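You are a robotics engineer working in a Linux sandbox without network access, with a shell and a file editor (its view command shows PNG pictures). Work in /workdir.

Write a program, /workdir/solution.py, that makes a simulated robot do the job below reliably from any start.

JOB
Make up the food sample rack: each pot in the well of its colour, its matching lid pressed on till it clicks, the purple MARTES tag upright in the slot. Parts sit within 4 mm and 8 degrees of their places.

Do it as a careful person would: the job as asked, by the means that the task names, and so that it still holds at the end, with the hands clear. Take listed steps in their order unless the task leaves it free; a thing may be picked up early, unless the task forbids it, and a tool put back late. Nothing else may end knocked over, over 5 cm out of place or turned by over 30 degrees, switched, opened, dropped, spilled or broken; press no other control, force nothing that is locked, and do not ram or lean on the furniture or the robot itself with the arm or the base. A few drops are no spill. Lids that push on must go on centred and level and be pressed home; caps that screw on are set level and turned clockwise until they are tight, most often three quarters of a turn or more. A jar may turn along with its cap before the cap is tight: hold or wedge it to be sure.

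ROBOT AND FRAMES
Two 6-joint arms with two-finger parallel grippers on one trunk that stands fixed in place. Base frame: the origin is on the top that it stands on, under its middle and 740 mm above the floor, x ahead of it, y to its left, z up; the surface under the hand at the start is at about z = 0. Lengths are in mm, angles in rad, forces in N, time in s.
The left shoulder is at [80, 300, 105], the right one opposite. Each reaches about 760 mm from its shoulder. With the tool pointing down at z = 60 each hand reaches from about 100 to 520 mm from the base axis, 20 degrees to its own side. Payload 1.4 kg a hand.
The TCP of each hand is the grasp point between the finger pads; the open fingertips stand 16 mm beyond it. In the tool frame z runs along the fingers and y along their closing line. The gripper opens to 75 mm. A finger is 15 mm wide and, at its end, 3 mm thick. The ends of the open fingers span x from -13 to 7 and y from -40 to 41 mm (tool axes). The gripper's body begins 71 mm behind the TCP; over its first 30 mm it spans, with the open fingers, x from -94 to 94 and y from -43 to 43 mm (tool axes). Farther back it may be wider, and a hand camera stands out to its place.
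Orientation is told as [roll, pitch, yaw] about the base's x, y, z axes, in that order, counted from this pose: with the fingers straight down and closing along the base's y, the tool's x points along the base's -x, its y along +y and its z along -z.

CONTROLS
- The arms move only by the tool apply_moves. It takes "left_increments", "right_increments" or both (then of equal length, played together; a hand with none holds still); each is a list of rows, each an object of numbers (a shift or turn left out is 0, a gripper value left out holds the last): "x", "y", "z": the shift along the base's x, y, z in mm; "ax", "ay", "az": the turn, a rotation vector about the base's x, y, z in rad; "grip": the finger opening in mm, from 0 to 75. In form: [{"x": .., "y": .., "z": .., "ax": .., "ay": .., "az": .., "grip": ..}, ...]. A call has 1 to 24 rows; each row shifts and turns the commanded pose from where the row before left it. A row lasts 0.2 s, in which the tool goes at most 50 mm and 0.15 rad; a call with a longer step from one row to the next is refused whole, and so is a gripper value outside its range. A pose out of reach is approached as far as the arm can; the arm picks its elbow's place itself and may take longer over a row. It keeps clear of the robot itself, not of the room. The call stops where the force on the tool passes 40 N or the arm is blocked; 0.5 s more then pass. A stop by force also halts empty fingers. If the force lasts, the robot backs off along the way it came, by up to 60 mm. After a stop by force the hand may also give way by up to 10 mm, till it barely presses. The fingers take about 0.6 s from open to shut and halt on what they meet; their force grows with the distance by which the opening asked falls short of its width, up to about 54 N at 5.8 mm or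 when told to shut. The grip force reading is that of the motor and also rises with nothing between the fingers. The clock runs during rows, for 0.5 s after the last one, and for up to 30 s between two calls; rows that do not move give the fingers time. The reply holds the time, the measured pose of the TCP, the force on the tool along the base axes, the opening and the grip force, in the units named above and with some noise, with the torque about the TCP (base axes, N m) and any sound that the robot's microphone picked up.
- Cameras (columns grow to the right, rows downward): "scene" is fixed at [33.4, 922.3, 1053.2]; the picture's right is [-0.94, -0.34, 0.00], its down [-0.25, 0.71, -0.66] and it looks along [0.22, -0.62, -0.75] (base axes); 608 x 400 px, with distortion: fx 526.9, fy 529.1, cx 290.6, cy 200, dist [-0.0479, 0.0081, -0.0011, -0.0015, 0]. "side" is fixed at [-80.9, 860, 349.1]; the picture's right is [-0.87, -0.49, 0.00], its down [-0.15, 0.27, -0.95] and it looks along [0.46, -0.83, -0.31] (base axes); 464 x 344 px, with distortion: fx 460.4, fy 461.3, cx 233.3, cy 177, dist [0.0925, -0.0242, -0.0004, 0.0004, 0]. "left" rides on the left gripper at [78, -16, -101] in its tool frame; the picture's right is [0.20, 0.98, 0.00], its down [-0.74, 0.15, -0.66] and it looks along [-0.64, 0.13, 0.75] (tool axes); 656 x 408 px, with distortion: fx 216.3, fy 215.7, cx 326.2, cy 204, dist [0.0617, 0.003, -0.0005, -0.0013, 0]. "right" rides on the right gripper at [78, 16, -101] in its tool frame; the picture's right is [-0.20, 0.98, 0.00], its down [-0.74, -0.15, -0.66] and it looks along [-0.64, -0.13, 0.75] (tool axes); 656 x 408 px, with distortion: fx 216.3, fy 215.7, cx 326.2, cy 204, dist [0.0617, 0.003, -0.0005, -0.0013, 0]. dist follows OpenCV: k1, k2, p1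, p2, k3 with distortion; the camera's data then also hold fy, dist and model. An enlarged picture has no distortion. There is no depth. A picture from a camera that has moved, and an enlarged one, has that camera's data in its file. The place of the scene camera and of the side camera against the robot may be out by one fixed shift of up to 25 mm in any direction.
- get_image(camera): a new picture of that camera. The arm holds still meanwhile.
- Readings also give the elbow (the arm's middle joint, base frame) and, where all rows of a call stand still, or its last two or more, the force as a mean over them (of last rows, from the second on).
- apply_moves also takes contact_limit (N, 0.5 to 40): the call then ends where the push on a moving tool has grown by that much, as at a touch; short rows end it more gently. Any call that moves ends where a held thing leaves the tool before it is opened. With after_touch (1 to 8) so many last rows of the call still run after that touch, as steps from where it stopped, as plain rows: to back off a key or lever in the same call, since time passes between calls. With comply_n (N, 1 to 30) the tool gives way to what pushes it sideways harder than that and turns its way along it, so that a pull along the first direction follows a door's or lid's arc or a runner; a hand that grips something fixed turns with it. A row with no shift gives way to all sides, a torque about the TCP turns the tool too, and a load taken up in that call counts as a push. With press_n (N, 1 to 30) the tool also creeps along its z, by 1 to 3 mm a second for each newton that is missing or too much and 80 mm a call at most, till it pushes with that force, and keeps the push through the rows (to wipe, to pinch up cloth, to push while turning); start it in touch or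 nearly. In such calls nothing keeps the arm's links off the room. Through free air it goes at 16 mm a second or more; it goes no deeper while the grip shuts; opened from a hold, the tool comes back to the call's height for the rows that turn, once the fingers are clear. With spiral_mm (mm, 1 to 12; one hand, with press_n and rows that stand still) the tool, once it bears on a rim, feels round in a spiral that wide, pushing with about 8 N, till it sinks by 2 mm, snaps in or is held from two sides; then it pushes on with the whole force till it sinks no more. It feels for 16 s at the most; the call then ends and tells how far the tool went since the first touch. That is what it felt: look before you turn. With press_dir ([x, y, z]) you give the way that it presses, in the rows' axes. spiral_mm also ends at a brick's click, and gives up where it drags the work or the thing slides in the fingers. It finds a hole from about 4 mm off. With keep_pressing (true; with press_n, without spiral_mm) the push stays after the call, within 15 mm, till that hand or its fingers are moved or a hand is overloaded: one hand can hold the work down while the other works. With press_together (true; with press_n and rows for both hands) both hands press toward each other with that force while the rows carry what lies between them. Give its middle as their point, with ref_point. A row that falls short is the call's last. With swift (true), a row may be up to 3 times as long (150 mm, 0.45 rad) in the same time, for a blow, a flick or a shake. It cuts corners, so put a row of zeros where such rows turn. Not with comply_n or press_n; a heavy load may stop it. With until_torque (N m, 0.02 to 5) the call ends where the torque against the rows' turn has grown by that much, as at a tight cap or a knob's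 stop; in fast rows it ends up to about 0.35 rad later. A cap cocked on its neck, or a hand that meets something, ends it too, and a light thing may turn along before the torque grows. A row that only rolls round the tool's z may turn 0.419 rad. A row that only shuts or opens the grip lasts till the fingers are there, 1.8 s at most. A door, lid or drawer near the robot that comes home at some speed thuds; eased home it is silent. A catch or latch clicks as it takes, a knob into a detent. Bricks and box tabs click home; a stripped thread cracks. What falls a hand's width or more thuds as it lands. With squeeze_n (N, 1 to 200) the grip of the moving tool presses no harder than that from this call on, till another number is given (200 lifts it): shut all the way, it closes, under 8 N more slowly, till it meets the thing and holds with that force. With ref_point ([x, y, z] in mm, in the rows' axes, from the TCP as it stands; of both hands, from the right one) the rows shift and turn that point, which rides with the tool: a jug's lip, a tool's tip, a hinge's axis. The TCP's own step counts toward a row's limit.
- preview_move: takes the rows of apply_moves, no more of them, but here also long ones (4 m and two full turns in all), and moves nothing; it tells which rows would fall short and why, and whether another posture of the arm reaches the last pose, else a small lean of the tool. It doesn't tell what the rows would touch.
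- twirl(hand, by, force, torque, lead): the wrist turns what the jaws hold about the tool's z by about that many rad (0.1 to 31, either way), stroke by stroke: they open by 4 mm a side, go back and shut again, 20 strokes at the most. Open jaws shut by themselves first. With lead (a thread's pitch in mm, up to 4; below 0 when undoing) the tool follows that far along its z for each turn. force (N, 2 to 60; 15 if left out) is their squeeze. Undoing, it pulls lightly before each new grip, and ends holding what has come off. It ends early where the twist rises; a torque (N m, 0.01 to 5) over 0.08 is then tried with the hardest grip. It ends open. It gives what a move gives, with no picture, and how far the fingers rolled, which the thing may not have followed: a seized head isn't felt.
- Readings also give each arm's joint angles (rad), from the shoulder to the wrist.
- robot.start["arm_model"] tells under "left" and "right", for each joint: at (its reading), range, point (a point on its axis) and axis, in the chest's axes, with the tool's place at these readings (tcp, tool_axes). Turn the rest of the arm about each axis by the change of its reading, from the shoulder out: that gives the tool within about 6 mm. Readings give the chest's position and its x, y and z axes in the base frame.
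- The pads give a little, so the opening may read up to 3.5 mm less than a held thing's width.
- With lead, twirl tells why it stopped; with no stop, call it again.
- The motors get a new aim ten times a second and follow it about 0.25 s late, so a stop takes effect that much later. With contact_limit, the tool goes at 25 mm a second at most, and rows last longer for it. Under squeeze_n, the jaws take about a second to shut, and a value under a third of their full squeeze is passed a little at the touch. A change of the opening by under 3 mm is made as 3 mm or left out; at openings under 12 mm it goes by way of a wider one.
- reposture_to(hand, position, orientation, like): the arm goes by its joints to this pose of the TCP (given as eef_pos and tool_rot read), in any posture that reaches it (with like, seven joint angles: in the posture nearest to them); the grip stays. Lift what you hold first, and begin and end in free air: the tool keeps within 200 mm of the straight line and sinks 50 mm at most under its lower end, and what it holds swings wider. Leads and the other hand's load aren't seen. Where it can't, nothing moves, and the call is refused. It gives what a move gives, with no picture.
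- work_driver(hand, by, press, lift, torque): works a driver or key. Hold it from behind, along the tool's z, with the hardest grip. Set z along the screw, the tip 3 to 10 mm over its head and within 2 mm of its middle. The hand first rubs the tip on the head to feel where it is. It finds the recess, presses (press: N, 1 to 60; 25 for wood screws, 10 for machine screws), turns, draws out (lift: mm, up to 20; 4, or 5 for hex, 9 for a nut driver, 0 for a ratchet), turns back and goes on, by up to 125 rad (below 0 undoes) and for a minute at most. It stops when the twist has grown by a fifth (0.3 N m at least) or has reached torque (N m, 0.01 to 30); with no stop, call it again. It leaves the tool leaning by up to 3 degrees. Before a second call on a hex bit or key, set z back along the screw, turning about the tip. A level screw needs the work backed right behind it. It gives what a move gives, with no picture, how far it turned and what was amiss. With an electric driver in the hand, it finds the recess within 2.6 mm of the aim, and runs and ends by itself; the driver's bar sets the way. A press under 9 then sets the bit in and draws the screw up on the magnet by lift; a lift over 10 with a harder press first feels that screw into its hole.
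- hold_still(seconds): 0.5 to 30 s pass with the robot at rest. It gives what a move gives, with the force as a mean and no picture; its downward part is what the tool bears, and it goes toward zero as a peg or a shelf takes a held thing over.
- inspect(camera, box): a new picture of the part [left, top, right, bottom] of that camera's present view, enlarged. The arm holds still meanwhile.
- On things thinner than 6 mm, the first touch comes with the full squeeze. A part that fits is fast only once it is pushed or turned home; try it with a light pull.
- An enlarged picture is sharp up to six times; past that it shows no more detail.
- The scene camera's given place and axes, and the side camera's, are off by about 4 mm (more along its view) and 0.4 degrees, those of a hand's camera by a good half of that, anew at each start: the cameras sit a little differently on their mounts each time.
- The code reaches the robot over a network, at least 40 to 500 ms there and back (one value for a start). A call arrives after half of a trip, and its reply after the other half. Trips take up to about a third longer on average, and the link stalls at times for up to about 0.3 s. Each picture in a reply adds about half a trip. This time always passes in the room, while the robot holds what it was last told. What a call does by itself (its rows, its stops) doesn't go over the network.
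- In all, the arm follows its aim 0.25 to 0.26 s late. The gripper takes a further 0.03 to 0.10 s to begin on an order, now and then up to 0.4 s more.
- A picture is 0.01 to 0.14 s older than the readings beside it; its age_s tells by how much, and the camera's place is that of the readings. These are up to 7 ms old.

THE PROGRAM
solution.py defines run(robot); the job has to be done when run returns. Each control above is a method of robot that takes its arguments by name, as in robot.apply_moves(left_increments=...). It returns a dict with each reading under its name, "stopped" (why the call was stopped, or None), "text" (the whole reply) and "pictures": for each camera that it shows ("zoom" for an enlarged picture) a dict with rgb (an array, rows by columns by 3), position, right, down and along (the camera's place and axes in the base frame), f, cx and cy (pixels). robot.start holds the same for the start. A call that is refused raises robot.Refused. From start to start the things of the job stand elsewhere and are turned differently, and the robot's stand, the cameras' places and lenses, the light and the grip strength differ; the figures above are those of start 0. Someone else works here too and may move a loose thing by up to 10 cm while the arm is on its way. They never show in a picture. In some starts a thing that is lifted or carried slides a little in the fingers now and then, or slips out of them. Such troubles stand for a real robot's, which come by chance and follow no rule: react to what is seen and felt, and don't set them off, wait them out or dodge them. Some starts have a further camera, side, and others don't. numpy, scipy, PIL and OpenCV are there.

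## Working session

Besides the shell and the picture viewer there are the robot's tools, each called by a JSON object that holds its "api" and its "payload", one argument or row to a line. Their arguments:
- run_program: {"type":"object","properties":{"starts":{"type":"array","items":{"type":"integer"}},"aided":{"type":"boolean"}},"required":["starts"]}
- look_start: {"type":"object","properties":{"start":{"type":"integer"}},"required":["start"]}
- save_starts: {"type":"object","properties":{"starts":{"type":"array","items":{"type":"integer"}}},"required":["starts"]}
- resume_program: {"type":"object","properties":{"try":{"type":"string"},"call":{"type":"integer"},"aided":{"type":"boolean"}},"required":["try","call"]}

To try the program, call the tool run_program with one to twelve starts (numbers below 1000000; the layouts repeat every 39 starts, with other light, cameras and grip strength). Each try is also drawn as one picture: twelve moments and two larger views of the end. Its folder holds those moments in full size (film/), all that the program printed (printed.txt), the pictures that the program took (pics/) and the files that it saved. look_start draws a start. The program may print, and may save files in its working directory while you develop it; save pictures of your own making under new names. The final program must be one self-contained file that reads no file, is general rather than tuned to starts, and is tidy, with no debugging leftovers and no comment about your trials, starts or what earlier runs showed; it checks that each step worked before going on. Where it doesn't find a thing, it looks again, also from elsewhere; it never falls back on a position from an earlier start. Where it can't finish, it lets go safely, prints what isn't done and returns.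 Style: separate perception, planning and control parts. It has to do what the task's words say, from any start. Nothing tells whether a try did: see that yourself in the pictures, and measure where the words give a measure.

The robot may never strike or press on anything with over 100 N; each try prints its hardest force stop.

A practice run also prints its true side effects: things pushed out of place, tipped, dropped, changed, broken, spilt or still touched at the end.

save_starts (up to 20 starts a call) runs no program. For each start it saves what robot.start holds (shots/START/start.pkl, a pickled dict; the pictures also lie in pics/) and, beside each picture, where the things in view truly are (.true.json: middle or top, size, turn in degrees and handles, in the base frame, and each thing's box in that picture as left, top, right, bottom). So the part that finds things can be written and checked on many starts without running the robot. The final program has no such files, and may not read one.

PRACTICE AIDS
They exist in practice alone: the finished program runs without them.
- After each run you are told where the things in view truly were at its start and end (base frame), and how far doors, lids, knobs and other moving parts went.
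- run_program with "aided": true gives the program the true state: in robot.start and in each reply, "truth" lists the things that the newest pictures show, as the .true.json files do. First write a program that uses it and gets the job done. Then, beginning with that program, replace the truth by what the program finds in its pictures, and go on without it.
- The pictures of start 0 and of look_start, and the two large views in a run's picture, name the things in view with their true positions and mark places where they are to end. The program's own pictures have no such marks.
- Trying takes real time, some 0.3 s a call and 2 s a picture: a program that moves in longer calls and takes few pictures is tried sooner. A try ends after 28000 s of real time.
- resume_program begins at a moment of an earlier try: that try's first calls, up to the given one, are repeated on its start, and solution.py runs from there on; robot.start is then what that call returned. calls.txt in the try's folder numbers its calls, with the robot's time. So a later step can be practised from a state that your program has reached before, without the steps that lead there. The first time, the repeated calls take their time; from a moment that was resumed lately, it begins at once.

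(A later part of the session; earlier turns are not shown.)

```bash
cd /workdir; cat src/b_percep.py
```

```text
# ======================================================================================================
# Perception
# ======================================================================================================

def painted(hsv, paint):
    hue, tolerance, saturation, brightness = paint
    return ((np.abs((hsv[..., 0] - hue + 180) % 360 - 180) < tolerance)
            & (hsv[..., 1] > saturation) & (hsv[..., 2] > brightness))


def camera_pose(picture):
    axes = np.c_[picture["right"], picture["down"], picture["along"]]
    return frame(picture["position"], Rotation.from_matrix(axes).as_matrix())


class View:
    """A picture of a hand camera, with its colour cast taken out."""

    def __init__(self, side, picture, mount, opening):
        self.side, self.mount, self.opening = side, mount, opening
        self.read = camera_pose(picture) @ inverse(mount)
        self.focal = np.array([picture["f"], picture.get("fy", picture["f"])])
        self.centre = np.array([picture["cx"], picture["cy"]])
        self.distortion = np.array(picture.get("dist", np.zeros(5)), float)
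        rgb = picture["rgb"].astype(np.float32)
        self.size = np.array(rgb.shape[1::-1])
        self.rgb = rgb / self._cast(rgb[::4, ::4].reshape(-1, 3))
        self.hsv = cv2.cvtColor(cv2.GaussianBlur(self.rgb, (0, 0), 0.7), cv2.COLOR_RGB2HSV)

    @staticmethod
    def _cast(pixels):
        top = pixels.max(1)
        greys = pixels[(pixels.min(1) > 0.75 * top) & (top > 90) & (top < 220)]
        return np.median(greys / greys.mean(1, keepdims=True), 0) if len(greys) > 200 else np.float32(1)

    def project(self, points):
        """Pixels of points in the camera's frame."""
        x, y = np.clip(points[:, :2] / np.maximum(points[:, 2:], 1e-3), -3, 3).T
        k1, k2, p1, p2, k3 = self.distortion
        r2 = x * x + y * y
        gain = 1 + r2 * (k1 + r2 * (k2 + r2 * k3))
        return self.centre + self.focal * np.c_[x * gain + 2 * p1 * x * y + p2 * (r2 + 2 * x * x),
                                                y * gain + 2 * p2 * x * y + p1 * (r2 + 2 * y * y)]

    def rays(self, pixels):
        matrix = np.array([[self.focal[0], 0, self.centre[0]], [0, self.focal[1], self.centre[1]], [0, 0, 1]])
        flat = cv2.undistortPoints(np.array(pixels, float).reshape(-1, 1, 2), matrix, self.distortion)[:, 0]
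        return np.c_[flat, np.ones(len(flat))]

    def contains(self, pixels):
        return ((pixels > 4) & (pixels < self.size - 5)).all(1)

    def blobs(self, paint):
        """The convex outlines of the patches of one paint."""
        mask = cv2.morphologyEx(np.uint8(painted(self.hsv, paint)), cv2.MORPH_CLOSE, np.ones((3, 3)))
        contours = cv2.findContours(mask, cv2.RETR_EXTERNAL, cv2.CHAIN_APPROX_SIMPLE)[0]
        return [cv2.convexHull(contour)[:, 0] for contour in contours if cv2.contourArea(contour) > 25]

    def find_edges(self, pixels, normals, paints, window):
        """How far along each normal the paint ends, in pixels; nan where it doesn't within the window."""
        steps = np.arange(-np.ceil(window) - 2, np.ceil(window) + 2.1, 0.5)
        lines = np.float32(pixels[:, None] + normals[:, None] * steps[:, None])
        colours = cv2.remap(self.rgb, lines, None, cv2.INTER_LINEAR, borderMode=cv2.BORDER_REPLICATE)
        inside = painted(cv2.cvtColor(colours, cv2.COLOR_RGB2HSV), paints.T[..., None])
        change = np.linalg.norm(colours[:, 5:-1] - colours[:, 1:-5], axis=2)
        before, here, after = change[:, :-2], change[:, 1:-1], change[:, 2:]
        score = here * (here >= before) * (here >= after) * np.exp(-0.5 * (steps[4:-4] / window) ** 2)
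        score *= (inside[:, :-8] | inside[:, 1:-7]) * (1 - 0.8 * inside[:, 8:])
        best = np.arange(len(pixels)), score.argmax(1)
        peak = 0.25 * (before - after)[best] / np.minimum((before - 2 * here + after)[best], -1e-6)
        return np.where(score[best] > 8, steps[4:-4][best[1]] + peak, np.nan)


ARM_STATES = len(ERROR_SPREAD)
STATES = len(SIDES) * ARM_STATES + 6 * len(THINGS)
ARM_SLOT = {side: slice(i * ARM_STATES, (i + 1) * ARM_STATES) for i, side in enumerate(SIDES)}
THING_SLOT = {thing: slice(STATES - 6 * (i + 1), STATES - 6 * i) for i, thing in enumerate(THINGS)}


# Spreads of a thing's six states. A held thing's y is the fingers' closing line.
ON_TABLE = (60, 60, 0.15, 0.002, 0.002, 0.5)
SIGHTED = (6, 6, 0.15, 0.002, 0.002, 0.1)
SET_DOWN = (1, 1, 0.3, 0.008, 0.008, 0.02)
ASKEW = (4, 4, 4, 0.15, 0.15, 0.1)
DRIFT = (0.1, 0.1, 0, 0, 0, 0)
GRIPPED = (1, 0.4, 1, 0.01, 0.02, 0.01)
CREEP = (0.2, 0.05, 0.2, 0.001, 0.005, 0.001)
SLID = (6, 2, 6, 0.05, 0.2, 0.05)


def twist(change):
    return np.r_[change[:3, 3], turn_vector(change[:3, :3])]


def twist_about(pose):
    """Takes a shift along the pose's axes and a turn about its origin to a twist about the map's origin."""
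    rotation = pose[:3, :3]
    return np.block([[rotation, np.cross(pose[:3, 3], rotation.T).T], [np.zeros((3, 3)), rotation]])


class Belief:
    """The arms' errors and the things' poses, with their joint covariance.

    The pose of a held thing is in its tool's frame. A thing's states are a shift and a turn in its own frame.
    """

    def __init__(self):
        self.errors = {side: np.zeros(ARM_STATES) for side in SIDES}
        self.poses, self.holders = {}, {}
        self.covariance = np.diag(np.r_[np.tile(ERROR_SPREAD, len(SIDES)), np.zeros(6 * len(THINGS))] ** 2)

    def shifted(self, step=np.zeros(STATES)):
        other = copy.copy(self)
        other.errors = {side: self.errors[side] + step[slot] for side, slot in ARM_SLOT.items()}
        other.poses = {thing: pose @ frame(step[THING_SLOT[thing]][:3], turn(step[THING_SLOT[thing]][3:]))
                       for thing, pose in self.poses.items()}
        other.holders, other.covariance = dict(self.holders), self.covariance.copy()
        return other

    def _restart(self, states, spread):
        self.covariance[states, :] = self.covariance[:, states] = 0
        self.covariance[states, states] = np.diag(np.square(spread))

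    def put(self, thing, pose, spread, holder=None):
        self.forget(thing)
        self.poses[thing] = pose
        if holder:
            self.holders[thing] = holder
        self._restart(THING_SLOT[thing], spread)

    def forget(self, thing):
        self.poses.pop(thing, None)
        self.holders.pop(thing, None)

    def loosen(self, thing, spread):
        self.covariance[THING_SLOT[thing], THING_SLOT[thing]] += np.diag(np.square(spread))

    def loosen_arm(self, side):
        spread = 0.3 * ERROR_SPREAD
        spread[CAMERA_SHIFT] = spread[CAMERA_TURN] = 0
        self.covariance[ARM_SLOT[side], ARM_SLOT[side]] += np.diag(spread ** 2)

    def surprise(self, other, side):
        """The squared distance of another belief's arm errors from these, in standard deviations."""
        change = other.errors[side] - self.errors[side]
        return change @ np.linalg.solve(self.covariance[ARM_SLOT[side], ARM_SLOT[side]], change)

    def renew_play(self, side):
        self.errors[side][PLAY] = 0
        first = ARM_SLOT[side].start
        self._restart(slice(first + PLAY.start, first + PLAY.stop), ERROR_SPREAD[PLAY])

    def frames(self, view, nudge=0):
        """True poses of the tool and of the camera when the picture was taken."""
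        errors = self.errors[view.side] + nudge
        tool = true_pose(view.side, errors, view.read)
        return tool, tool @ frame(errors[CAMERA_SHIFT]) @ view.mount @ frame(rotation=turn(errors[CAMERA_TURN]))

    def place(self, thing, tool):
        return tool @ self.poses[thing] if thing in self.holders else self.poses[thing]

    def is_on_rack(self, thing):
        if thing == RACK or thing in self.holders or RACK not in self.poses:
            return False
        return (np.abs((inverse(self.poses[RACK]) @ self.poses[thing])[:2, 3]) < RACK_HALF).all()

    def is_slotted(self, thing):
        return thing.kind == "tag" and thing not in self.holders and lean(self.poses[thing]) < 0.3

    def outline(self, thing, eye):
        shapes = [OUTLINES[thing.kind]]
        if self.is_slotted(thing):
            shapes.append(slot_outline)
        if thing.kind == "lid" and not self.is_on_rack(thing):
            shapes.append(skirt_outline)
        return np.vstack([np.zeros((0, 13))] + [part for shape in shapes for part in shape(thing.colour, eye)])

    def solids(self, but=()):
        """What stands on the table, with the piece of the holder under each tag that is in it."""
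        solids = [FIXTURES]
        for thing, pose in self.poses.items():
            if thing not in but and thing not in self.holders:
                solids.append(SOLIDS[thing.kind] @ inverse(pose))
            if self.is_slotted(thing) and not self.is_on_rack(thing):
                solids.append(HOLDER_PIECE @ inverse(pose))
        return np.concatenate(solids)


class Support(namedtuple("Support", "points share matched")):
    """Points of a thing's outline that should show, their share of the whole, and the share of them found."""

    @property
    def in_view(self):
        return self.points >= 14

    @property
    def confirmed(self):
        return self.in_view and self.matched >= 0.55

    @property
    def doubted(self):
        return self.in_view and not self.confirmed

    @property
    def convincing(self):
        return self.points >= 24 and self.share > 0.4 and self.matched >= 0.7


class EdgeFit:
    """Corrects a belief by the outlines of things in one picture: an iterated Kalman step."""

    EDGE_NOISE, NARROW_WINDOW, FARTHEST = 0.5, 2.5, 650.

    def __init__(self, view, belief):
        self.view = view
        self.hand = hand_solids(view.opening)
        self.tool_motion, self.camera_motion = np.zeros((2, 6, STATES))
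        tool, camera = belief.frames(view)
        for i, nudge in enumerate(1e-5 * np.eye(ARM_STATES), ARM_SLOT[view.side].start):
            nudged_tool, nudged_camera = belief.frames(view, nudge)
            self.tool_motion[:, i] = 1e5 * twist(nudged_tool @ inverse(tool))
            self.camera_motion[:, i] = 1e5 * twist(nudged_camera @ inverse(camera))

    def motion(self, belief, thing, pose):
        """The thing's twist against the camera, per unit of each state."""
        motion = self.tool_motion * (thing in belief.holders) - self.camera_motion
        motion[:, THING_SLOT[thing]] = twist_about(pose)
        return motion

    def outline(self, belief, thing, tool, camera):
        """The part of the outline that should show: pixels, normals, paints, and pixels moved per twist."""
        view, pose, eye = self.view, belief.place(thing, tool), camera[:3, 3]
        rows = belief.outline(thing, mapped(inverse(pose), eye))
        whole, points = max(len(rows), 1), mapped(pose, rows[:, :3])
        seen = mapped(inverse(camera), points)
        keep = view.contains(view.project(seen)) & (np.linalg.norm(seen, axis=1) < self.FARTHEST)
        if keep.any():
            solids = [belief.solids(but=[thing]), self.hand @ inverse(tool)]
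            solids += [SOLIDS[other.kind] @ inverse(tool @ belief.poses[other])
                       for other, side in belief.holders.items() if other != thing and side == view.side]
            keep[keep] = ~hidden(np.concatenate(solids), (points + 4 * unit(eye - points))[keep], eye, 1.2)
        rows, points, seen = rows[keep], points[keep], seen[keep]
        pixels = view.project(seen)
        slopes = np.stack([(view.project(seen + 0.01 * axis) - pixels) / 0.01 for axis in camera[:3, :3]], 2)
        along = unit(np.einsum("nij,nj->ni", slopes, rows[:, 3:6] @ pose[:3, :3].T))
        normals = along[:, ::-1] * [1, -1]
        gradients = np.einsum("ni,nij->nj", normals, slopes)
        signs = np.sign((gradients * (rows[:, 6:9] @ pose[:3, :3].T)).sum(1))[:, None]
        normals, gradients = normals * signs, gradients * signs
        return pixels, normals, rows[:, 9:], np.c_[gradients, np.cross(points, gradients)], len(rows) / whole

    def first_window(self, belief, thing, levers, motion):
        spread = np.sqrt(((levers @ (motion @ belief.covariance @ motion.T)) * levers).sum(1).max())
        scale = np.median(np.linalg.norm(levers[:, :3], axis=1))
        return max(min(3 * spread, (24 if thing == RACK else 15) * scale), 4)

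    def run(self, prior, things, start=None):
        """The corrected belief, and the support that each thing has in it."""
        step = np.zeros(STATES) if start is None else start
        windows, supports, settled = {}, {}, 0
        while settled < 2:
            belief = prior.shifted(step)
            tool, camera = belief.frames(self.view)
            information, pull = np.zeros((STATES, STATES)), np.zeros(STATES)
            for thing in things:
                pixels, normals, paints, levers, share = self.outline(belief, thing, tool, camera)
                supports[thing] = Support(len(pixels), share, 0.)
                if not supports[thing].in_view:
                    windows[thing] = self.NARROW_WINDOW
                    continue
                motion = self.motion(belief, thing, belief.place(thing, tool))
                if thing in windows:
                    windows[thing] = max(0.7 * windows[thing], self.NARROW_WINDOW)
                else:
                    windows[thing] = self.first_window(prior, thing, levers, motion)
                misses = self.view.find_edges(pixels, normals, paints, windows[thing])
                found = np.isfinite(misses)
                misses, levers = misses[found], levers[found]
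                noise = self.EDGE_NOISE * windows[thing] / self.NARROW_WINDOW
                weights = 1 / (noise ** 2 + misses ** 2 / 1.5)
                information += motion.T @ (levers.T * weights @ levers) @ motion
                pull += motion.T @ (levers.T @ (weights * misses))
                supports[thing] = Support(len(pixels), share, np.sum(np.abs(misses) < 1) / len(pixels))
            covariance = np.linalg.solve(np.eye(STATES) + prior.covariance @ information, prior.covariance)
            step = covariance @ (pull + information @ step)
            settled += all(window <= self.NARROW_WINDOW for window in windows.values())
        belief = prior.shifted(step)
        belief.covariance = (covariance + covariance.T) / 2
        return belief, supports

    def explain(self, prior, thing, found):
        """The step by which the prior agrees with where a thing was found; None if the thing has been moved."""
        marks = [(*well, RACK_TOP) for well in WELLS.values()] if thing == RACK else [10 * Z]
        expected = mapped(prior.poses[thing], marks)
        seen = mapped(prior.frames(self.view)[1] @ inverse(found.frames(self.view)[1]) @ found.poses[thing], marks)
        levers = np.vstack([np.c_[np.eye(3), np.cross(point, np.eye(3))] for point in expected])
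        slopes = levers @ self.motion(prior, thing, prior.poses[thing])
        miss = (seen - expected).ravel()
        weighted = np.linalg.solve(slopes @ prior.covariance @ slopes.T + 4 * np.eye(len(miss)), miss)
        return prior.covariance @ slopes.T @ weighted if miss @ weighted < 30 else None


def patches(view, camera, colour, height):
    """Where the patches of a paint lie if they are at this height: their middles and their outlines."""
    for blob in view.blobs(PAINT[colour]):
        rays = view.rays(blob) @ camera[:3, :3].T
        moments = cv2.moments(blob)
        middle = camera[:3, :3] @ view.rays([moments["m10"] / moments["m00"], moments["m01"] / moments["m00"]])[0]
        if unit(middle)[2] < -0.2:
            reach = (height - camera[2, 3]) / middle[2]
            yield camera[:3, 3] + reach * middle, camera[:3, 3] + reach * rays


def rack_guesses(view, camera):
    """Poses of the rack from pairs of ring-sized patches, each after the count of patches that it explains."""
    rings = [(colour, middle[:2]) for colour in WELLS for middle, outline in patches(view, camera, colour, RACK_TOP)
             if 45 < np.linalg.norm(np.ptp(outline, axis=0)) < 170]
    guesses = []
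    for (first, a), (second, b) in itertools.combinations(rings, 2):
        span = np.subtract(WELLS[second], WELLS[first])
        if first != second and 0.75 < np.linalg.norm(b - a) / np.linalg.norm(span) < 1.33:
            rotation = turn((heading(b - a) - heading(span)) * Z)
            origin = (a + b - rotation[:2, :2] @ np.add(WELLS[first], WELLS[second])) / 2
            misses = [np.linalg.norm(origin + rotation[:2, :2] @ WELLS[colour] - middle) for colour, middle in rings]
            guesses.append((sum(max(1 - miss / 30, 0) for miss in misses), frame((*origin, 0), rotation)))
    return [guess for guess in sorted(guesses, key=lambda guess: -guess[0])[:3] if guess[0] > 2]


def part_guesses(view, camera, thing):
    """Poses of a pot, lid or tag from each patch of its paint that has about the right width."""
    height = {"pot": (LABEL_BOTTOM + LABEL_TOP) / 2, "lid": LID_HEIGHT * 0.6,
              "tag": HOLDER_FLOOR + (SLOT_DEPTH + TAG_HEIGHT) / 2}[thing.kind]
    for middle, outline in patches(view, camera, thing.colour, height):
        away = unit((middle - camera[:3, 3]) * [1, 1, 0])
        width = np.ptp(outline @ np.cross(Z, away))
        if not 20 < width < 75 or min(np.linalg.norm(middle - foot) for foot in FOOT.values()) > 680:
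            continue
        if thing.kind == "tag":
            for yaw in heading(away) + np.array([0, -0.6, 0.6]):
                yield frame((*middle[:2], HOLDER_FLOOR), turn(yaw * Z))
        else:
            yield frame(middle * [1, 1, 0] + (10 if thing.kind == "pot" else 0) * away)


def quality(supports):
    shares = [support.matched for support in supports.values() if support.in_view]
    return np.mean(shares) if shares else 1.


class Perception:
    """Keeps the belief up to date: follows the things that it knows and looks for the others."""

    PUSHED_AT_MOST = 130.

    def __init__(self):
        self.belief = Belief()
        self.viewpoints = {thing: [] for thing in THINGS}
        self.last_places, self.unchecked = {}, set()
        self.table = [foot[:2] for foot in FOOT.values()]

    def is_sure_of(self, thing):
        """Whether the thing has been seen from two places, as a drawing of it wouldn't be."""
        places = self.viewpoints[thing]
        return thing in self.belief.poses and len(places) > 1 and np.linalg.norm(np.ptp(places, axis=0)) > 40

    def knows(self, thing):
        return self.is_sure_of(thing) and thing not in self.unchecked

    def lose(self, part, tool):
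        """Notes that a part has left the tool, and is somewhere under it."""
        self.last_places[part] = self.belief.place(part, tool)[:3, 3] * [1, 1, 0]
        self.belief.forget(part)

    def survey(self, views):
        """Takes in many pictures; first those that show the rack, which tells the arms' errors best."""
        def rack_score(view):
            return max([score for score, _ in rack_guesses(view, self.belief.frames(view)[1])], default=0)
        for view in sorted(views, key=rack_score, reverse=True):
            self.observe(view)

    def observe(self, view):
        """Takes in a picture, and tells the support that each known thing has in it."""
        prior = self.belief
        prior.renew_play(view.side)
        for thing in prior.poses:
            prior.loosen(thing, CREEP if thing in prior.holders else DRIFT)
        fit = EdgeFit(view, prior)
        self.belief, supports = self._follow(fit, prior)
        if quality(supports) < 0.7:
            prior.loosen_arm(view.side)
            looser, looser_supports = self._follow(fit, prior)
            if quality(looser_supports) > quality(supports) + 0.15:
                self.belief, supports = looser, looser_supports
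        for thing in THINGS[1:]:
            if supports[thing].doubted and not self.is_sure_of(thing):
                self.belief.forget(thing)
        for thing in THINGS:
            held = thing in self.belief.holders
            if thing in self.belief.poses and supports[thing].in_view and supports[thing].matched < 0.7:
                if held or self.belief.is_on_rack(thing):
                    self._refit(fit, thing, supports, SLID if held else ASKEW)
            if not (held or supports[thing].confirmed):
                self._detect(fit, thing, supports)
        tool, camera = self.belief.frames(view)
        for thing in THINGS:
            if supports[thing].confirmed:
                self.viewpoints[thing].append(camera[:3, 3])
                self.last_places[thing] = self.belief.place(thing, tool)[:3, 3]
                self.unchecked.discard(thing)
                if self.is_sure_of(thing) and thing not in self.belief.holders:
                    self.table.append(self.last_places[thing][:2])
        return supports

    @staticmethod
    def _follow(fit, prior):
        """Fits the known things, and again without those that don't match."""
        things = [thing for thing in prior.poses if prior.holders.get(thing, fit.view.side) == fit.view.side]
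        supports = dict.fromkeys(THINGS, Support(0, 0, 0))
        while True:
            belief, latest = fit.run(prior, things)
            supports.update(latest)
            if not any(support.doubted for support in latest.values()):
                return belief, supports
            things = [thing for thing in things if latest[thing].confirmed]

    def _refit(self, fit, thing, supports, spread):
        trial = self.belief.shifted()
        trial.loosen(thing, spread)
        trial, support = fit.run(trial, [thing])
        if support[thing].convincing and support[thing].matched > supports[thing].matched + 0.15:
            self.belief, supports[thing] = trial, support[thing]

    def _best_guess(self, fit, thing, supports):
        camera = self.belief.frames(fit.view)[1]
        if thing == RACK:
            guesses = [pose for _, pose in rack_guesses(fit.view, camera)]
        else:
            guesses = part_guesses(fit.view, camera, thing)
        taken = self.belief.solids(but=[other for other in THINGS if not supports[other].confirmed])
        best = None, Support(0, 0, 0)
        for guess in guesses:
            if thing.kind in ("pot", "lid") and gaps(taken, guess[None, :3, 3] + 5 * Z)[0] < 5:
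                continue
            trial = self.belief.shifted()
            trial.put(thing, guess, ON_TABLE)
            trial, support = fit.run(trial, [thing])
            plausible = self.belief.surprise(trial, fit.view.side) < (40 if thing == RACK else 15)
            if plausible and support[thing].convincing and support[thing].matched > best[1].matched:
                best = trial, support[thing]
        return best

    def _detect(self, fit, thing, supports):
        found, support = self._best_guess(fit, thing, supports)
        if found is None:
            return
        sure = self.is_sure_of(thing)
        step = fit.explain(self.belief, thing, found) if sure or thing == RACK and RACK in self.belief.poses else None
        if step is not None:
            same, same_support = fit.run(self.belief, [thing], step)
            if same_support[thing].matched > support.matched - 0.1:
                self.belief, supports[thing] = same, same_support[thing]
                return
        nearby = np.linalg.norm(found.poses[thing][:3, 3] - self.last_places.get(thing, np.inf)) < self.PUSHED_AT_MOST
        if sure and not (nearby and (supports[thing].in_view or support.matched > 0.85)):
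            return
        if not sure:
            self.viewpoints[thing] = []
        supports[thing] = support
        if thing != RACK:
            self.belief.put(thing, found.poses[thing], SIGHTED)
            return
        for part in filter(self.belief.is_on_rack, self.belief.poses):
            found.put(part, found.poses[RACK] @ inverse(self.belief.poses[RACK]) @ found.poses[part], SET_DOWN)
        self.belief = found
```

```bash
cd /workdir; cat src/c_plan.py
```

```text
# ======================================================================================================
# Planning
# ======================================================================================================

TILTS = np.radians([-24, -16, -8, 0, 8, 15, 22, 29, 36])
YAWS = np.radians(np.arange(-105, 106, 15))
WIDTH = {"pot": 2 * POT_RADIUS, "lid": 2 * LID_RADIUS, "tag": 2 * TAG_HALF[1]}
RELEASE_GAP, PRESS_GAP = 12., 10.
CARRY_HEIGHT = 82.
TRAVEL_HEIGHT = 116.
EASY_RADIUS = 320.

# Joint angles in degrees, the same for both arms. The lookouts cover the table, and differ enough
# to tell the arm's errors apart.
PARKING = (-60, -15, 105, 67, 90, 0)
LOOKOUTS = [(20, -25, 115, 65, 65, -60), (30, -20, 120, 65, 115, -85), (50, 15, 80, 75, 100, 60),
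            (45, -5, 105, 80, 65, 50), (5, 5, 90, 80, 115, 75), (-10, -5, 100, 70, 115, 90),
            (-40, -10, 90, 70, 60, 100), (-40, -25, 115, 70, 90, 35)]

# held: the part's pose in the tool's frame. start and end: its poses, with the yaws that suit the hand.
Plan = namedtuple("Plan", "side held start end")


def station(side, degrees):
    return forward(side, np.radians(degrees))[0]


def upright(origin, yaw):
    return frame(origin, turn(yaw * Z))


def leaning(tilt):
    return turn(-tilt * Y) @ TOOL_DOWN


def hold(kind, tilt):
    """A part's pose in the frame of a tool that leans by tilt. A lid is taken with the tips just off the table."""
    pinch, height = {"pot": ((-2, 0, 5), 46), "tag": ((-2, 0, 5), 40),
                     "lid": ((-1, 0, 10), 3 + 6 * np.cos(tilt) + 8 * np.sin(abs(tilt)))}[kind]
    return frame(pinch) @ inverse(frame(height * Z, leaning(tilt)))


def turned_like(kind, pose, like):
    """The pose of a part, turned about its own axis as near to the yaw of like as its shape allows."""
    yaw = heading(like[:3, 0])
    if kind == "tag":
        yaw += wrapped(2 * (heading(pose[:3, 0]) - yaw)) / 2
    return upright(pose[:3, 3], yaw)


def to_polar(side, pose):
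    """Azimuth, radius and height round the arm's foot; yaw against the azimuth, pitch and roll."""
    offset = pose[:3, 3] - FOOT[side]
    angles = Rotation.from_matrix(turn(-heading(offset) * Z) @ pose[:3, :3] @ TOOL_DOWN).as_euler("ZYX")
    return np.r_[heading(offset), np.hypot(*offset[:2]), offset[2], angles]


def from_polar(side, polar):
    azimuth, radius, height, yaw, pitch, roll = polar
    return frame(FOOT[side] + turn(azimuth * Z) @ [radius, 0, height],
                 turn((azimuth + yaw) * Z) @ turn(pitch * Y) @ turn(roll * X) @ TOOL_DOWN)


def backdrop(point):
    """The unmapped room behind a far thing, where leaflets and boxes may stand."""
    plane = np.array([-1, 0, 0.45, max(point[0], 470) + 50]) / np.hypot(1, 0.45)
    return np.resize(plane, (1, FACES, 4))


def clearance(side, tool, opening, solids):
    balls = hand_balls(side, opening)
    points = mapped(tool, balls[:, :3])
    over_table = (points[:, 2] - balls[:, 3])[balls[:, 3] > 0]
    return min((gaps(solids, points) - balls[:, 3]).min(), over_table.min())


def meets_itself(side, joints):
    """Whether the hand comes too near to the arm's foot or to the upper arm."""
    tool, (shoulder, elbow, _, _) = forward(side, joints)
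    if np.linalg.norm(tool[:2, 3] - FOOT[side][:2]) > 260:
        return False
    balls = hand_balls(side, WIDE_OPEN)
    points = mapped(tool, balls[:, :3])
    plate = FOOT[side] + [(11, -75, 38), (11, 75, 38)]
    for start, end, radius in ((*plate, 36), (FOOT[side], shoulder, 50), (shoulder, elbow, 48)):
        along = np.clip((points - start) @ (end - start) / ((end - start) @ (end - start)), 0, 1)
        if (np.linalg.norm(points - start - np.outer(along, end - start), axis=1) - balls[:, 3]).min() < radius:
            return True
    return False


class Planner:
    def __init__(self, perception):
        self.perception = perception

    @property
    def belief(self):
        return self.perception.belief

    def goal(self, part):
        """Where a part belongs."""
        poses = self.belief.poses
        if part.kind == "lid":
            return poses[pot_of(part)] @ frame(LID_HOME * Z)
        if part.kind == "pot":
            return poses[RACK] @ frame((*WELLS[part.colour], WELL_FLOOR))
        return poses[RACK] @ upright((*SLOT, RACK_TOP), np.pi / 2)

    def is_home(self, part):
        needed = [part, RACK] + [pot_of(part)] * (part.kind == "lid")
        if part in self.belief.holders or not all(thing in self.belief.poses for thing in needed):
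            return False
        offset = inverse(self.goal(part)) @ self.belief.poses[part]
        return np.linalg.norm(offset[:3, 3]) < 3.5 and lean(offset) < 0.1

    def reserve(self, side, tool):
        """How far the joints are from their limits at this true pose; negative if the arm can't take it up."""
        errors = self.belief.errors[side]
        joints = backward(side, inverse(base_error(side, errors)) @ tool) - errors[OFFSET]
        reserve = min((joints - JOINT_LOW).min(), (JOINT_HIGH - joints).min(), joints[2] - ELBOW_BENT)
        return -1 if reserve > 0 and meets_itself(side, joints) else reserve

    def within_reach(self, side, tool, farthest=100):
        """The pose, drawn toward a radius that suits the arm as far as it has to be; None if that doesn't help."""
        polar = to_polar(side, tool)
        for shift in np.sign(EASY_RADIUS - polar[1]) * np.arange(0, farthest, 4):
            tool = from_polar(side, polar + [0, shift, 0, 0, 0, 0])
            if self.reserve(side, tool) > 0.03:
                return tool
        return None

    def near_to(self, side, tool):
        drawn = self.within_reach(side, tool)
        return tool if drawn is None else drawn

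    def route(self, side, start, end, height, stride):
        """Poses that go up to the height, round the arm's foot, and down to the end."""
        corners = np.array([to_polar(side, pose) for pose in (start, start, end, end)])
        corners[1:3, 2] = np.maximum(corners[1:3, 2], height)
        poses = []
        for a, b in itertools.pairwise(corners):
            change = b - a
            length = np.linalg.norm([change[0] * max(a[1], b[1]), *change[1:3]])
            swing = max(np.linalg.norm([change[0] + change[3], *change[4:]]), abs(change[3]))
            count = int(np.ceil(max(length, 300 * swing) / stride - 0.01))
            poses += [self.near_to(side, from_polar(side, a + change * (i + 1) / count)) for i in range(count)]
        return poses[:-1] + [end]

    def stances(self, side, part, pose, held, opening):
        """The ways to hold a part at this pose and to rise from there, as (cost, pose with its yaw), best first."""
        solids = np.concatenate([self.belief.solids(but=[part]), backdrop(pose[:3, 3])])
        azimuth, rise = heading(pose[:3, 3] - FOOT[side]), max(CARRY_HEIGHT - pose[2, 3], 30)
        yaws = wrapped(heading(pose[:3, 0]) + np.array([0, np.pi]) - azimuth) if part.kind == "tag" else YAWS
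        found = []
        for yaw in yaws:
            stance = upright(pose[:3, 3], azimuth + yaw)
            tool = stance @ inverse(held)
            reserve = min(self.reserve(side, tool) - 0.02, self.reserve(side, raised(tool, 28)))
            if reserve < 0.03:
                continue
            above = self.within_reach(side, raised(tool, rise), 45)
            if above is None:
                continue
            gap = min(clearance(side, step, opening, solids) for step in (tool, raised(tool, 28), above))
            if gap > 2:
                drawn_in = np.linalg.norm(above[:2, 3] - tool[:2, 3])
                strain = 8 * max(0.3 - reserve, 0) ** 2 + 0.05 * drawn_in
                found.append((0.3 * yaw ** 2 + 0.012 * max(16 - gap, 0) ** 2 + strain, stance))
        return sorted(found, key=lambda option: option[0])

    def endings(self, side, part, pose, held):
        return self.stances(side, part, pose, held, WIDTH[part.kind] + RELEASE_GAP)

    def moves(self, part, start, end):
        """Plans that take a part from one pose to another in one grip, best first."""
        options = []
        for side, tilt in itertools.product(SIDES, TILTS):
            held = hold(part.kind, tilt)
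            starts = self.stances(side, part, start, held, WIDE_OPEN)[:3]
            ends = self.endings(side, part, end, held)[:2] if starts else []
            reach = max(np.linalg.norm(pose[:2, 3] - FOOT[side][:2]) for pose in (start, end))
            for (start_cost, first), (end_cost, last) in itertools.product(starts, ends):
                cost = start_cost + end_cost + 3 * (tilt - 0.15) ** 2 + reach / 400
                options.append((cost, Plan(side, held, first, last)))
        return [plan for _, plan in sorted(options, key=lambda option: option[0])]

    def free_spots(self, part, near):
        """Clear places on the known part of the table, those that are roomy and close to all of the points first."""
        spots = np.array([(x, y, 0) for x in range(130, 451, 20) for y in range(-460, 461, 20)], float)
        spots = spots[Delaunay(self.perception.table).find_simplex(spots[:, :2]) >= 0]
        room = gaps(self.belief.solids(but=[part]), spots + 5 * Z)
        way = np.max([np.linalg.norm(spots - point, axis=1) for point in near], 0)
        order = np.argsort(way - 3 * np.minimum(room, 80))
        return [frame(spot) for spot in spots[order][room[order] > 45][:12]]

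    def plans(self, part):
        """Plans that take a part straight to its goal; then plans with a spot from which a new grip gets it there."""
        start, goal = self.belief.poses[part], self.goal(part)
        yield from ((plan, None) for plan in self.moves(part, start, goal)[:20])
        if part.kind != "tag":
            for spot in self.free_spots(part, [start[:3, 3], *FOOT.values()]):
                if np.linalg.norm(spot[:3, 3] - start[:3, 3]) > 40 and self.moves(part, spot, goal):
                    yield from ((plan, spot) for plan in self.moves(part, start, spot)[:3])

    def press_poses(self, lid, side):
        """Hands and poses with the shut fingertips just over a lid's middle, best first; side is at hand."""
        options = []
        for other, tilt in itertools.product(SIDES, TILTS):
            held = frame((3, 0, FINGERTIP)) @ inverse(frame((LID_HEIGHT + PRESS_GAP) * Z, leaning(tilt)))
            for cost, stance in self.stances(other, lid, self.belief.poses[lid], held, 0)[:1]:
                options.append((cost + 8 * (tilt - 0.1) ** 2 + (other != side), other, stance @ inverse(held)))
        return [option[1:] for option in sorted(options, key=lambda option: option[0])]

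    def tour(self, part, plan):
        """The tool's poses all through a plan."""
        pick, put = (pose @ inverse(plan.held) for pose in (plan.start, plan.end))
        return [pick] + self.route(plan.side, pick, put, pick[2, 3] - plan.start[2, 3] + CARRY_HEIGHT, 60)

    def lookouts_for(self, point, mounts):
        """The lookouts of both arms and more between them, those that see the point best first."""
        def off_aim(option):
            camera = station(*option) @ mounts[option[0]]
            seen = mapped(inverse(camera), point)
            return np.linalg.norm(seen) / 400 + np.linalg.norm((unit(seen) - unit([0, -0.45, 1])) * [0.6, 2, 1])
        between = [(base - 12, *others, 0) for base, *others, _ in LOOKOUTS]
        return sorted(itertools.product(SIDES, LOOKOUTS + between), key=off_aim)
```

```bash
cd /workdir; cat src/d_control.py src/e_job.py
```

```text
# ======================================================================================================
# Control
# ======================================================================================================

class Setback(Exception):
    """A step didn't work; the job looks at how things stand and goes on from there."""


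class Impasse(Exception):
    """A part can't be dealt with as things stand."""


def name(thing):
    return f"the {thing.colour} {thing.kind}"


class Driver:
    """Turns read poses into rows for the robot, and keeps its latest readings."""

    AXES, DOWN = ("x", "y", "z", "ax", "ay", "az"), np.array([0., 0., -1., 0., 0., 0.])
    MOST_ROWS, LONGEST_SHIFT, LONGEST_TURN = 24, 48., 0.145
    CREEP, RUN_IN = 3.5, 9.
    TOUCH = 8.  # a push that the joints' friction doesn't account for

    def __init__(self, robot):
        self.robot, self.reply, self.clicks = robot, robot.start, 0
        self.mounts = {side: inverse(self.pose(side)) @ camera_pose(robot.start["pictures"][side]) for side in SIDES}

    def pose(self, side):
        rotation = Rotation.from_euler("xyz", self.reply[f"{side}_tool_rot"]).as_matrix() @ TOOL_DOWN
        return frame(self.reply[f"{side}_eef_pos"], rotation)

    def opening(self, side):
        return self.reply[f"{side}_grip_width"]

    def push(self, side):
        """The force with which the tool bears down."""
        return self.reply[f"{side}_ft_force"][2]

    def call(self, control, **arguments):
        try:
            return control(**arguments)
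        except self.robot.Refused as refusal:
            raise Setback(str(refusal)) from refusal

    def view(self, side):
        picture = self.call(self.robot.get_image, camera=side)["pictures"][side]
        return View(side, picture, self.mounts[side], self.opening(side))

    @staticmethod
    def between(poses):
        return [np.r_[b[:3, 3] - a[:3, 3], turn_vector(b[:3, :3] @ a[:3, :3].T)] for a, b in itertools.pairwise(poses)]

    def steps(self, side, poses):
        """From the tool's pose through the poses, each kept within the joints' ranges."""
        poses = [forward(side, np.clip(backward(side, pose), JOINT_LOW, JOINT_HIGH - 0.02))[0] for pose in poses]
        return self.between([self.pose(side), *poses])

    def send(self, side, rows, **options):
        for first in range(0, len(rows), self.MOST_ROWS):
            options[f"{side}_increments"] = rows[first:first + self.MOST_ROWS]
            self.reply = self.call(self.robot.apply_moves, **options)
            self.clicks += any(sound in str(self.reply.get("heard")) for sound in ("snap", "click"))
            if self.reply["stopped"]:
                raise Setback(self.reply["stopped"])

    def rows(self, step, stride):
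        count = int(max(np.linalg.norm(step[:3]) / stride, np.linalg.norm(step[3:]) / self.LONGEST_TURN)) + 1
        return [dict(zip(self.AXES, map(float, step / count)))] * count

    def follow(self, side, poses, stride=LONGEST_SHIFT):
        self.send(side, [row for step in self.steps(side, poses) for row in self.rows(step, stride)] + [{}])

    def lower(self, side, by, stride=CREEP):
        self.send(side, self.rows(by * self.DOWN, stride) + [{}])

    def settle(self, side, pose, sideways, upward):
        """Brings the soft joints to a pose, within these tolerances.

        Each try ends with a short way down, so that friction acts as it will on the way farther down.
        """
        step, = self.steps(side, [pose])
        for _ in range(6):
            run_in = self.RUN_IN * self.DOWN
            self.send(side, self.rows(step - run_in, 15) + [{}] + self.rows(run_in, self.CREEP) + [{}])
            step, = self.steps(side, [pose])
            if np.hypot(*step[:2]) < sideways and abs(step[2]) < upward and np.linalg.norm(step[3:]) < sideways / 30:
                return
            if step[2] < -upward and self.push(side) > self.TOUCH:
                raise Setback("the hand has come down on something")
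            step /= max(np.linalg.norm(step[:3]) / 10, np.linalg.norm(step[3:]) / 0.1, 1)

    def load(self, side, touch, before, after):
        """Changes the force with which the fingertips push straight down, from the read pose where they touched."""
        joints = backward(side, touch)
        per_newton = give(side, joints)
        forces = np.linspace(before, after, int(abs(after - before) / 4) + 3)
        poses = [forward(side, joints + force * per_newton)[0] for force in forces]
        self.send(side, [row for step in self.between(poses) for row in self.rows(step, self.LONGEST_SHIFT)] + [{}])

    def grip(self, side, opening, **options):
        self.send(side, [{"grip": float(opening)}, {}], **options)

    def allows(self, side, poses):
        """Whether the robot finds that the arm can go through these poses."""
        picked = np.unique(np.linspace(0, len(poses) - 1, self.MOST_ROWS).round().astype(int))
        rows = [dict(zip(self.AXES, map(float, step))) for step in self.steps(side, [poses[i] for i in picked])]
        preview = self.call(self.robot.preview_move, **{f"{side}_increments": rows})
        return not preview.get(f"{side} hand would fall short")


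class Hand:
    """The skills of one arm, in true poses."""

    SQUEEZE = {"pot": 30, "lid": 35, "tag": 25}
    GRIP_HEIGHT = {"pot": 46, "lid": 8, "tag": 40}
    DEPTH = {"pot": RACK_TOP - WELL_FLOOR, "lid": POT_HEIGHT - LID_HOME, "tag": SLOT_DEPTH}
    FIRM_PRESS, HARDEST_PRESS, SKID = 18., 32., 9.

    def __init__(self, side, driver, perception, planner):
        self.side, self.driver, self.perception, self.planner = side, driver, perception, planner
        self.parked, self.source, self.grasp = False, None, None

    @property
    def belief(self):
        return self.perception.belief

    @property
    def pose(self):
        return true_pose(self.side, self.belief.errors[self.side], self.driver.pose(self.side))

    def read(self, pose):
        return read_pose(self.side, self.belief.errors[self.side], pose)

    def look(self):
        return self.perception.observe(self.driver.view(self.side))

    def travel(self, end, height=TRAVEL_HEIGHT, stride=42.):
        self.parked = False
        route = self.planner.route(self.side, self.pose, end, height, stride)
        self.driver.follow(self.side, [self.read(pose) for pose in route])

    def settle(self, pose, sideways, upward):
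        self.driver.settle(self.side, self.read(pose), sideways, upward)

    def rise(self, by):
        self.driver.follow(self.side, [self.read(self.planner.near_to(self.side, raised(self.pose, by)))], 20)

    def park(self):
        if not self.parked:
            self.travel(station(self.side, PARKING))
            self.parked = True

    def may_go(self, tour):
        way = self.planner.route(self.side, self.pose, tour[0], TRAVEL_HEIGHT, 60)
        return self.driver.allows(self.side, [self.read(pose) for pose in way + tour[1:]])

    def holds(self, part):
        return abs(self.driver.opening(self.side) + 1 - WIDTH[part.kind]) < 4

    def watch(self, part):
        """Looks at the held part and at what lies under it."""
        if self.look()[part].doubted or not self.holds(part):
            raise Setback(f"{name(part)} has slipped")

    def sight(self, part, plan):
        """Looks at the part, and gives the tool's pose on it if it's still where the plan has it."""
        if not self.look()[part].confirmed:
            raise Setback(f"{name(part)} isn't where it was")
        pose = turned_like(part.kind, self.belief.poses[part], plan.start)
        if not is_near(pose, plan.start, 8, 0.2):
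            raise Setback(f"{name(part)} has been moved")
        return pose @ inverse(plan.held)

    def pick(self, part, plan):
        tool = plan.start @ inverse(plan.held)
        self.travel(self.planner.near_to(self.side, raised(tool, TRAVEL_HEIGHT - tool[2, 3])))
        self.settle(raised(self.sight(part, plan), 28), 2, 4)
        self.settle(self.sight(part, plan), 1.2, 1.5)
        self.source = self.sight(part, plan) @ plan.held
        self.driver.grip(self.side, 0, squeeze_n=self.SQUEEZE[part.kind])
        if not self.holds(part):
            raise Setback(f"the fingers missed {name(part)}")
        self.grasp = self.pose
        held = inverse(self.grasp) @ self.source
        held[1, 3] -= mapped(held, self.GRIP_HEIGHT[part.kind] * Z)[1]
        self.belief.put(part, held, GRIPPED, self.side)

    def target(self, part, spot):
        return self.planner.goal(part) if spot is None else spot

    def aim(self, part, spot, ending):
        """The tool's pose that has the held part on its target, as the two are now believed to be."""
        return turned_like(part.kind, self.target(part, spot), ending) @ inverse(self.belief.poses[part])

    def carry(self, part, spot):
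        """Carries the held part over its goal, or over a spot; tells how it is to be turned there."""
        held, target = self.belief.poses[part], self.target(part, spot)
        for _, ending in self.planner.endings(self.side, part, target, held):
            tool = ending @ inverse(held)
            if self.may_go([tool]):
                above = self.planner.near_to(self.side, raised(tool, max(CARRY_HEIGHT - target[2, 3], 30)))
                self.travel(above, self.pose[2, 3] + CARRY_HEIGHT - (self.pose @ held)[2, 3], 28.)
                return ending
        raise Setback(f"{name(part)} can't be set down the way it is held")

    def align(self, part, spot, ending):
        """Closes in till the part hangs just over its target; gives up if one of the two shifts meanwhile."""
        hover = self.DEPTH[part.kind] + 5 if spot is None or part.kind == "tag" else 8
        planned = self.aim(part, spot, ending)
        for tries in range(5):
            self.watch(part)
            aim = self.aim(part, spot, ending)
            if not is_near(aim, planned, 10, 0.1):
                return False
            if tries and is_near(raised(aim, self.pose[2, 3] - aim[2, 3]), self.pose, 0.6 + 0.2 * tries, 0.03):
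                return True
            self.settle(raised(aim, hover), 0.6, 2)
        return False

    def seat(self, tool):
        """Lowers the tool till it bears on something or is at its pose, and tells whether it got there."""
        clicks = self.driver.clicks
        self.driver.lower(self.side, self.pose[2, 3] - tool[2, 3] + 2)
        for _ in range(2):
            if self.pose[2, 3] - tool[2, 3] > 1.5 and self.driver.push(self.side) < Driver.TOUCH:
                self.driver.lower(self.side, 4)
        return self.pose[2, 3] - tool[2, 3] < 3.5 or self.driver.clicks > clicks

    def deliver(self, part, spot=None):
        """Puts the held part in its goal, or on a spot."""
        for _ in range(4):
            ending = self.carry(part, spot)
            if not self.align(part, spot, ending):
                continue
            if self.seat(self.aim(part, spot, ending)):
                pose = self.pose @ self.belief.poses[part]
                origin = (*pose[:2, 3], self.target(part, spot)[2, 3])
                self.belief.put(part, upright(origin, heading(pose[:3, 0])), SET_DOWN)
                return self.let_go()
            self.driver.lower(self.side, -20, 10)
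        raise Setback(f"{name(part)} doesn't go in")

    def put_back(self, part):
        """Returns the held part to where it came from, for a new grip; by feel if it can't be aimed there."""
        with contextlib.suppress(Setback):
            return self.deliver(part, self.source)
        if part in self.belief.holders and self.holds(part):
            height = self.grasp[2, 3] + CARRY_HEIGHT - self.source[2, 3]
            self.travel(self.planner.near_to(self.side, raised(self.grasp, height - self.grasp[2, 3])), height, 28.)
            self.settle(raised(self.grasp, 28), 1.5, 4)
            self.seat(self.grasp)

    def let_go(self):
        self.driver.grip(self.side, min(self.driver.opening(self.side) + 1 + RELEASE_GAP, WIDE_OPEN))
        self.rise(36)
        self.driver.grip(self.side, WIDE_OPEN)

    def touch_down(self):
        """Lowers the tool till it is held up."""
        self.driver.lower(self.side, PRESS_GAP)
        for _ in range(4):
            height = self.pose[2, 3]
            self.driver.lower(self.side, 5)
            if height - self.pose[2, 3] < 2:
                return
        raise Setback("the fingertips have met nothing")

    def press(self, lid, tool, has_clicked):
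        """Presses on the lid with the shut fingertips: firmly, and ever harder till it has clicked."""
        place = self.belief.poses[lid]
        self.driver.grip(self.side, 0, squeeze_n=10)
        self.travel(tool)
        if self.look()[lid].doubted or not is_near(self.belief.poses[lid], place, 5, np.inf):
            raise Setback(f"{name(lid)} isn't where it was")
        self.settle(frame(self.belief.poses[lid][:3, 3] - place[:3, 3]) @ tool, 1.5, 4)
        clicks, force = self.driver.clicks, 0
        self.touch_down()
        touch = self.driver.pose(self.side)
        while force < 1.4 * self.HARDEST_PRESS and is_near(self.driver.pose(self.side), touch, self.SKID, np.inf):
            enough = self.FIRM_PRESS if has_clicked or self.driver.clicks > clicks else self.HARDEST_PRESS
            if self.driver.push(self.side) > enough:
                break
            self.driver.load(self.side, touch, force, force + 4)
            force += 4
        self.driver.load(self.side, touch, force, 0)
        self.rise(30)
        self.driver.grip(self.side, WIDE_OPEN)


# ======================================================================================================
# The job
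# ======================================================================================================

class Job:
    PARTS = [*POTS, *LIDS, TAG]
    ROUNDS, STEPS = 3, 10
    TABLE_MIDDLE = np.array([340., 0., 0.])

    def __init__(self, robot):
        self.driver, self.perception = Driver(robot), Perception()
        self.planner = Planner(self.perception)
        self.hands = {side: Hand(side, self.driver, self.perception, self.planner) for side in SIDES}
        self.busy = self.hands["left"]
        self.clicked, self.presses = set(), Counter()

    @property
    def belief(self):
        return self.perception.belief

    def take_hand(self, side):
        """The hand of this side, once the other one is out of its way."""
        for hand in self.hands.values():
            if hand.side != side:
                self.busy = hand
                hand.park()
        self.busy = self.hands[side]
        return self.busy

    def view_from(self, side, lookout):
        self.take_hand(side).travel(station(side, lookout))
        return self.driver.view(side)

    def survey(self):
        views = []
        for side, lookout in itertools.product(("right", "left"), LOOKOUTS):
            with contextlib.suppress(Setback):
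                views.append(self.view_from(side, lookout))
        self.perception.survey(views)

    def locate(self, thing):
        """Where there is doubt about a thing, looks for it from one place after another till it is seen."""
        if self.perception.knows(thing):
            return
        doubts = 0
        place = self.perception.last_places.get(thing, self.TABLE_MIDDLE)
        for side, lookout in self.planner.lookouts_for(place, self.driver.mounts):
            support = self.perception.observe(self.view_from(side, lookout))[thing]
            if self.perception.knows(thing):
                return
            doubts += support.doubted
            if support.doubted and doubts > 2:
                self.belief.forget(thing)
        raise Impasse(f"{name(thing)} can't be found")

    def check(self, part):
        self.perception.unchecked.add(part)
        self.busy.look()

    def move(self, part):
        for plan, spot in self.planner.plans(part):
            hand = self.take_hand(plan.side)
            if hand.may_go(self.planner.tour(part, plan)):
                self.presses[part] = 0
                hand.pick(part, plan)
                hand.deliver(part, spot)
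                return self.check(part)
        raise Impasse(f"there is no way to bring {name(part)} to its place")

    def fasten(self, lid):
        for side, tool in self.planner.press_poses(lid, self.busy.side):
            hand = self.take_hand(side)
            if hand.may_go([tool]):
                hand.press(lid, tool, lid in self.clicked)
                self.presses[lid] += 1
                return self.check(lid)
        raise Impasse(f"there is no way to press {name(lid)}")

    def is_done(self, part):
        fast = part.kind != "lid" or (part in self.clicked and self.presses[part] > 0)
        return fast and self.perception.knows(part) and self.planner.is_home(part)

    def advance(self, part):
        """Takes the next step that the part needs. A lid that two presses don't get home is put on anew."""
        self.locate(RACK)
        if part.kind == "lid" and not self.is_done(pot_of(part)):
            raise Impasse(f"{name(pot_of(part))} isn't in its well")
        self.locate(part)
        if self.is_done(part):
            return
        if not self.planner.is_home(part) or self.presses[part] >= 2:
            self.move(part)
        elif part.kind == "lid":
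            self.fasten(part)

    def recover(self, part):
        """Frees the hand after a setback."""
        hand = self.busy
        if part in self.belief.holders and hand.holds(part):
            with contextlib.suppress(Setback):
                hand.put_back(part)
        if part in self.belief.holders:
            self.perception.lose(part, hand.pose)
        with contextlib.suppress(Setback):
            hand.let_go()
            self.check(part)

    def complete(self, part):
        for _ in range(self.STEPS):
            if self.is_done(part):
                return
            clicks = self.driver.clicks
            try:
                self.advance(part)
            except Setback as setback:
                print(f"Setback: {setback}.")
                self.recover(part)
            if self.driver.clicks > clicks:
                self.clicked.add(part)

    def run(self):
        self.survey()
        for done in range(self.ROUNDS):
            if done:
                self.perception.unchecked.update([*LIDS, TAG])
            for part in self.PARTS:
                try:
                    self.complete(part)
                except Impasse as impasse:
                    print(f"Put off: {impasse}.")
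            if done and all(map(self.is_done, self.PARTS)):
                break
        for hand in self.hands.values():
            with contextlib.suppress(Setback):
                hand.park()
        undone = [name(part) for part in self.PARTS if not self.is_done(part)]
        print(f"Not done: {', '.join(undone)}." if undone else "The rack is made up.")


def run(robot):
    Job(robot).run()
```

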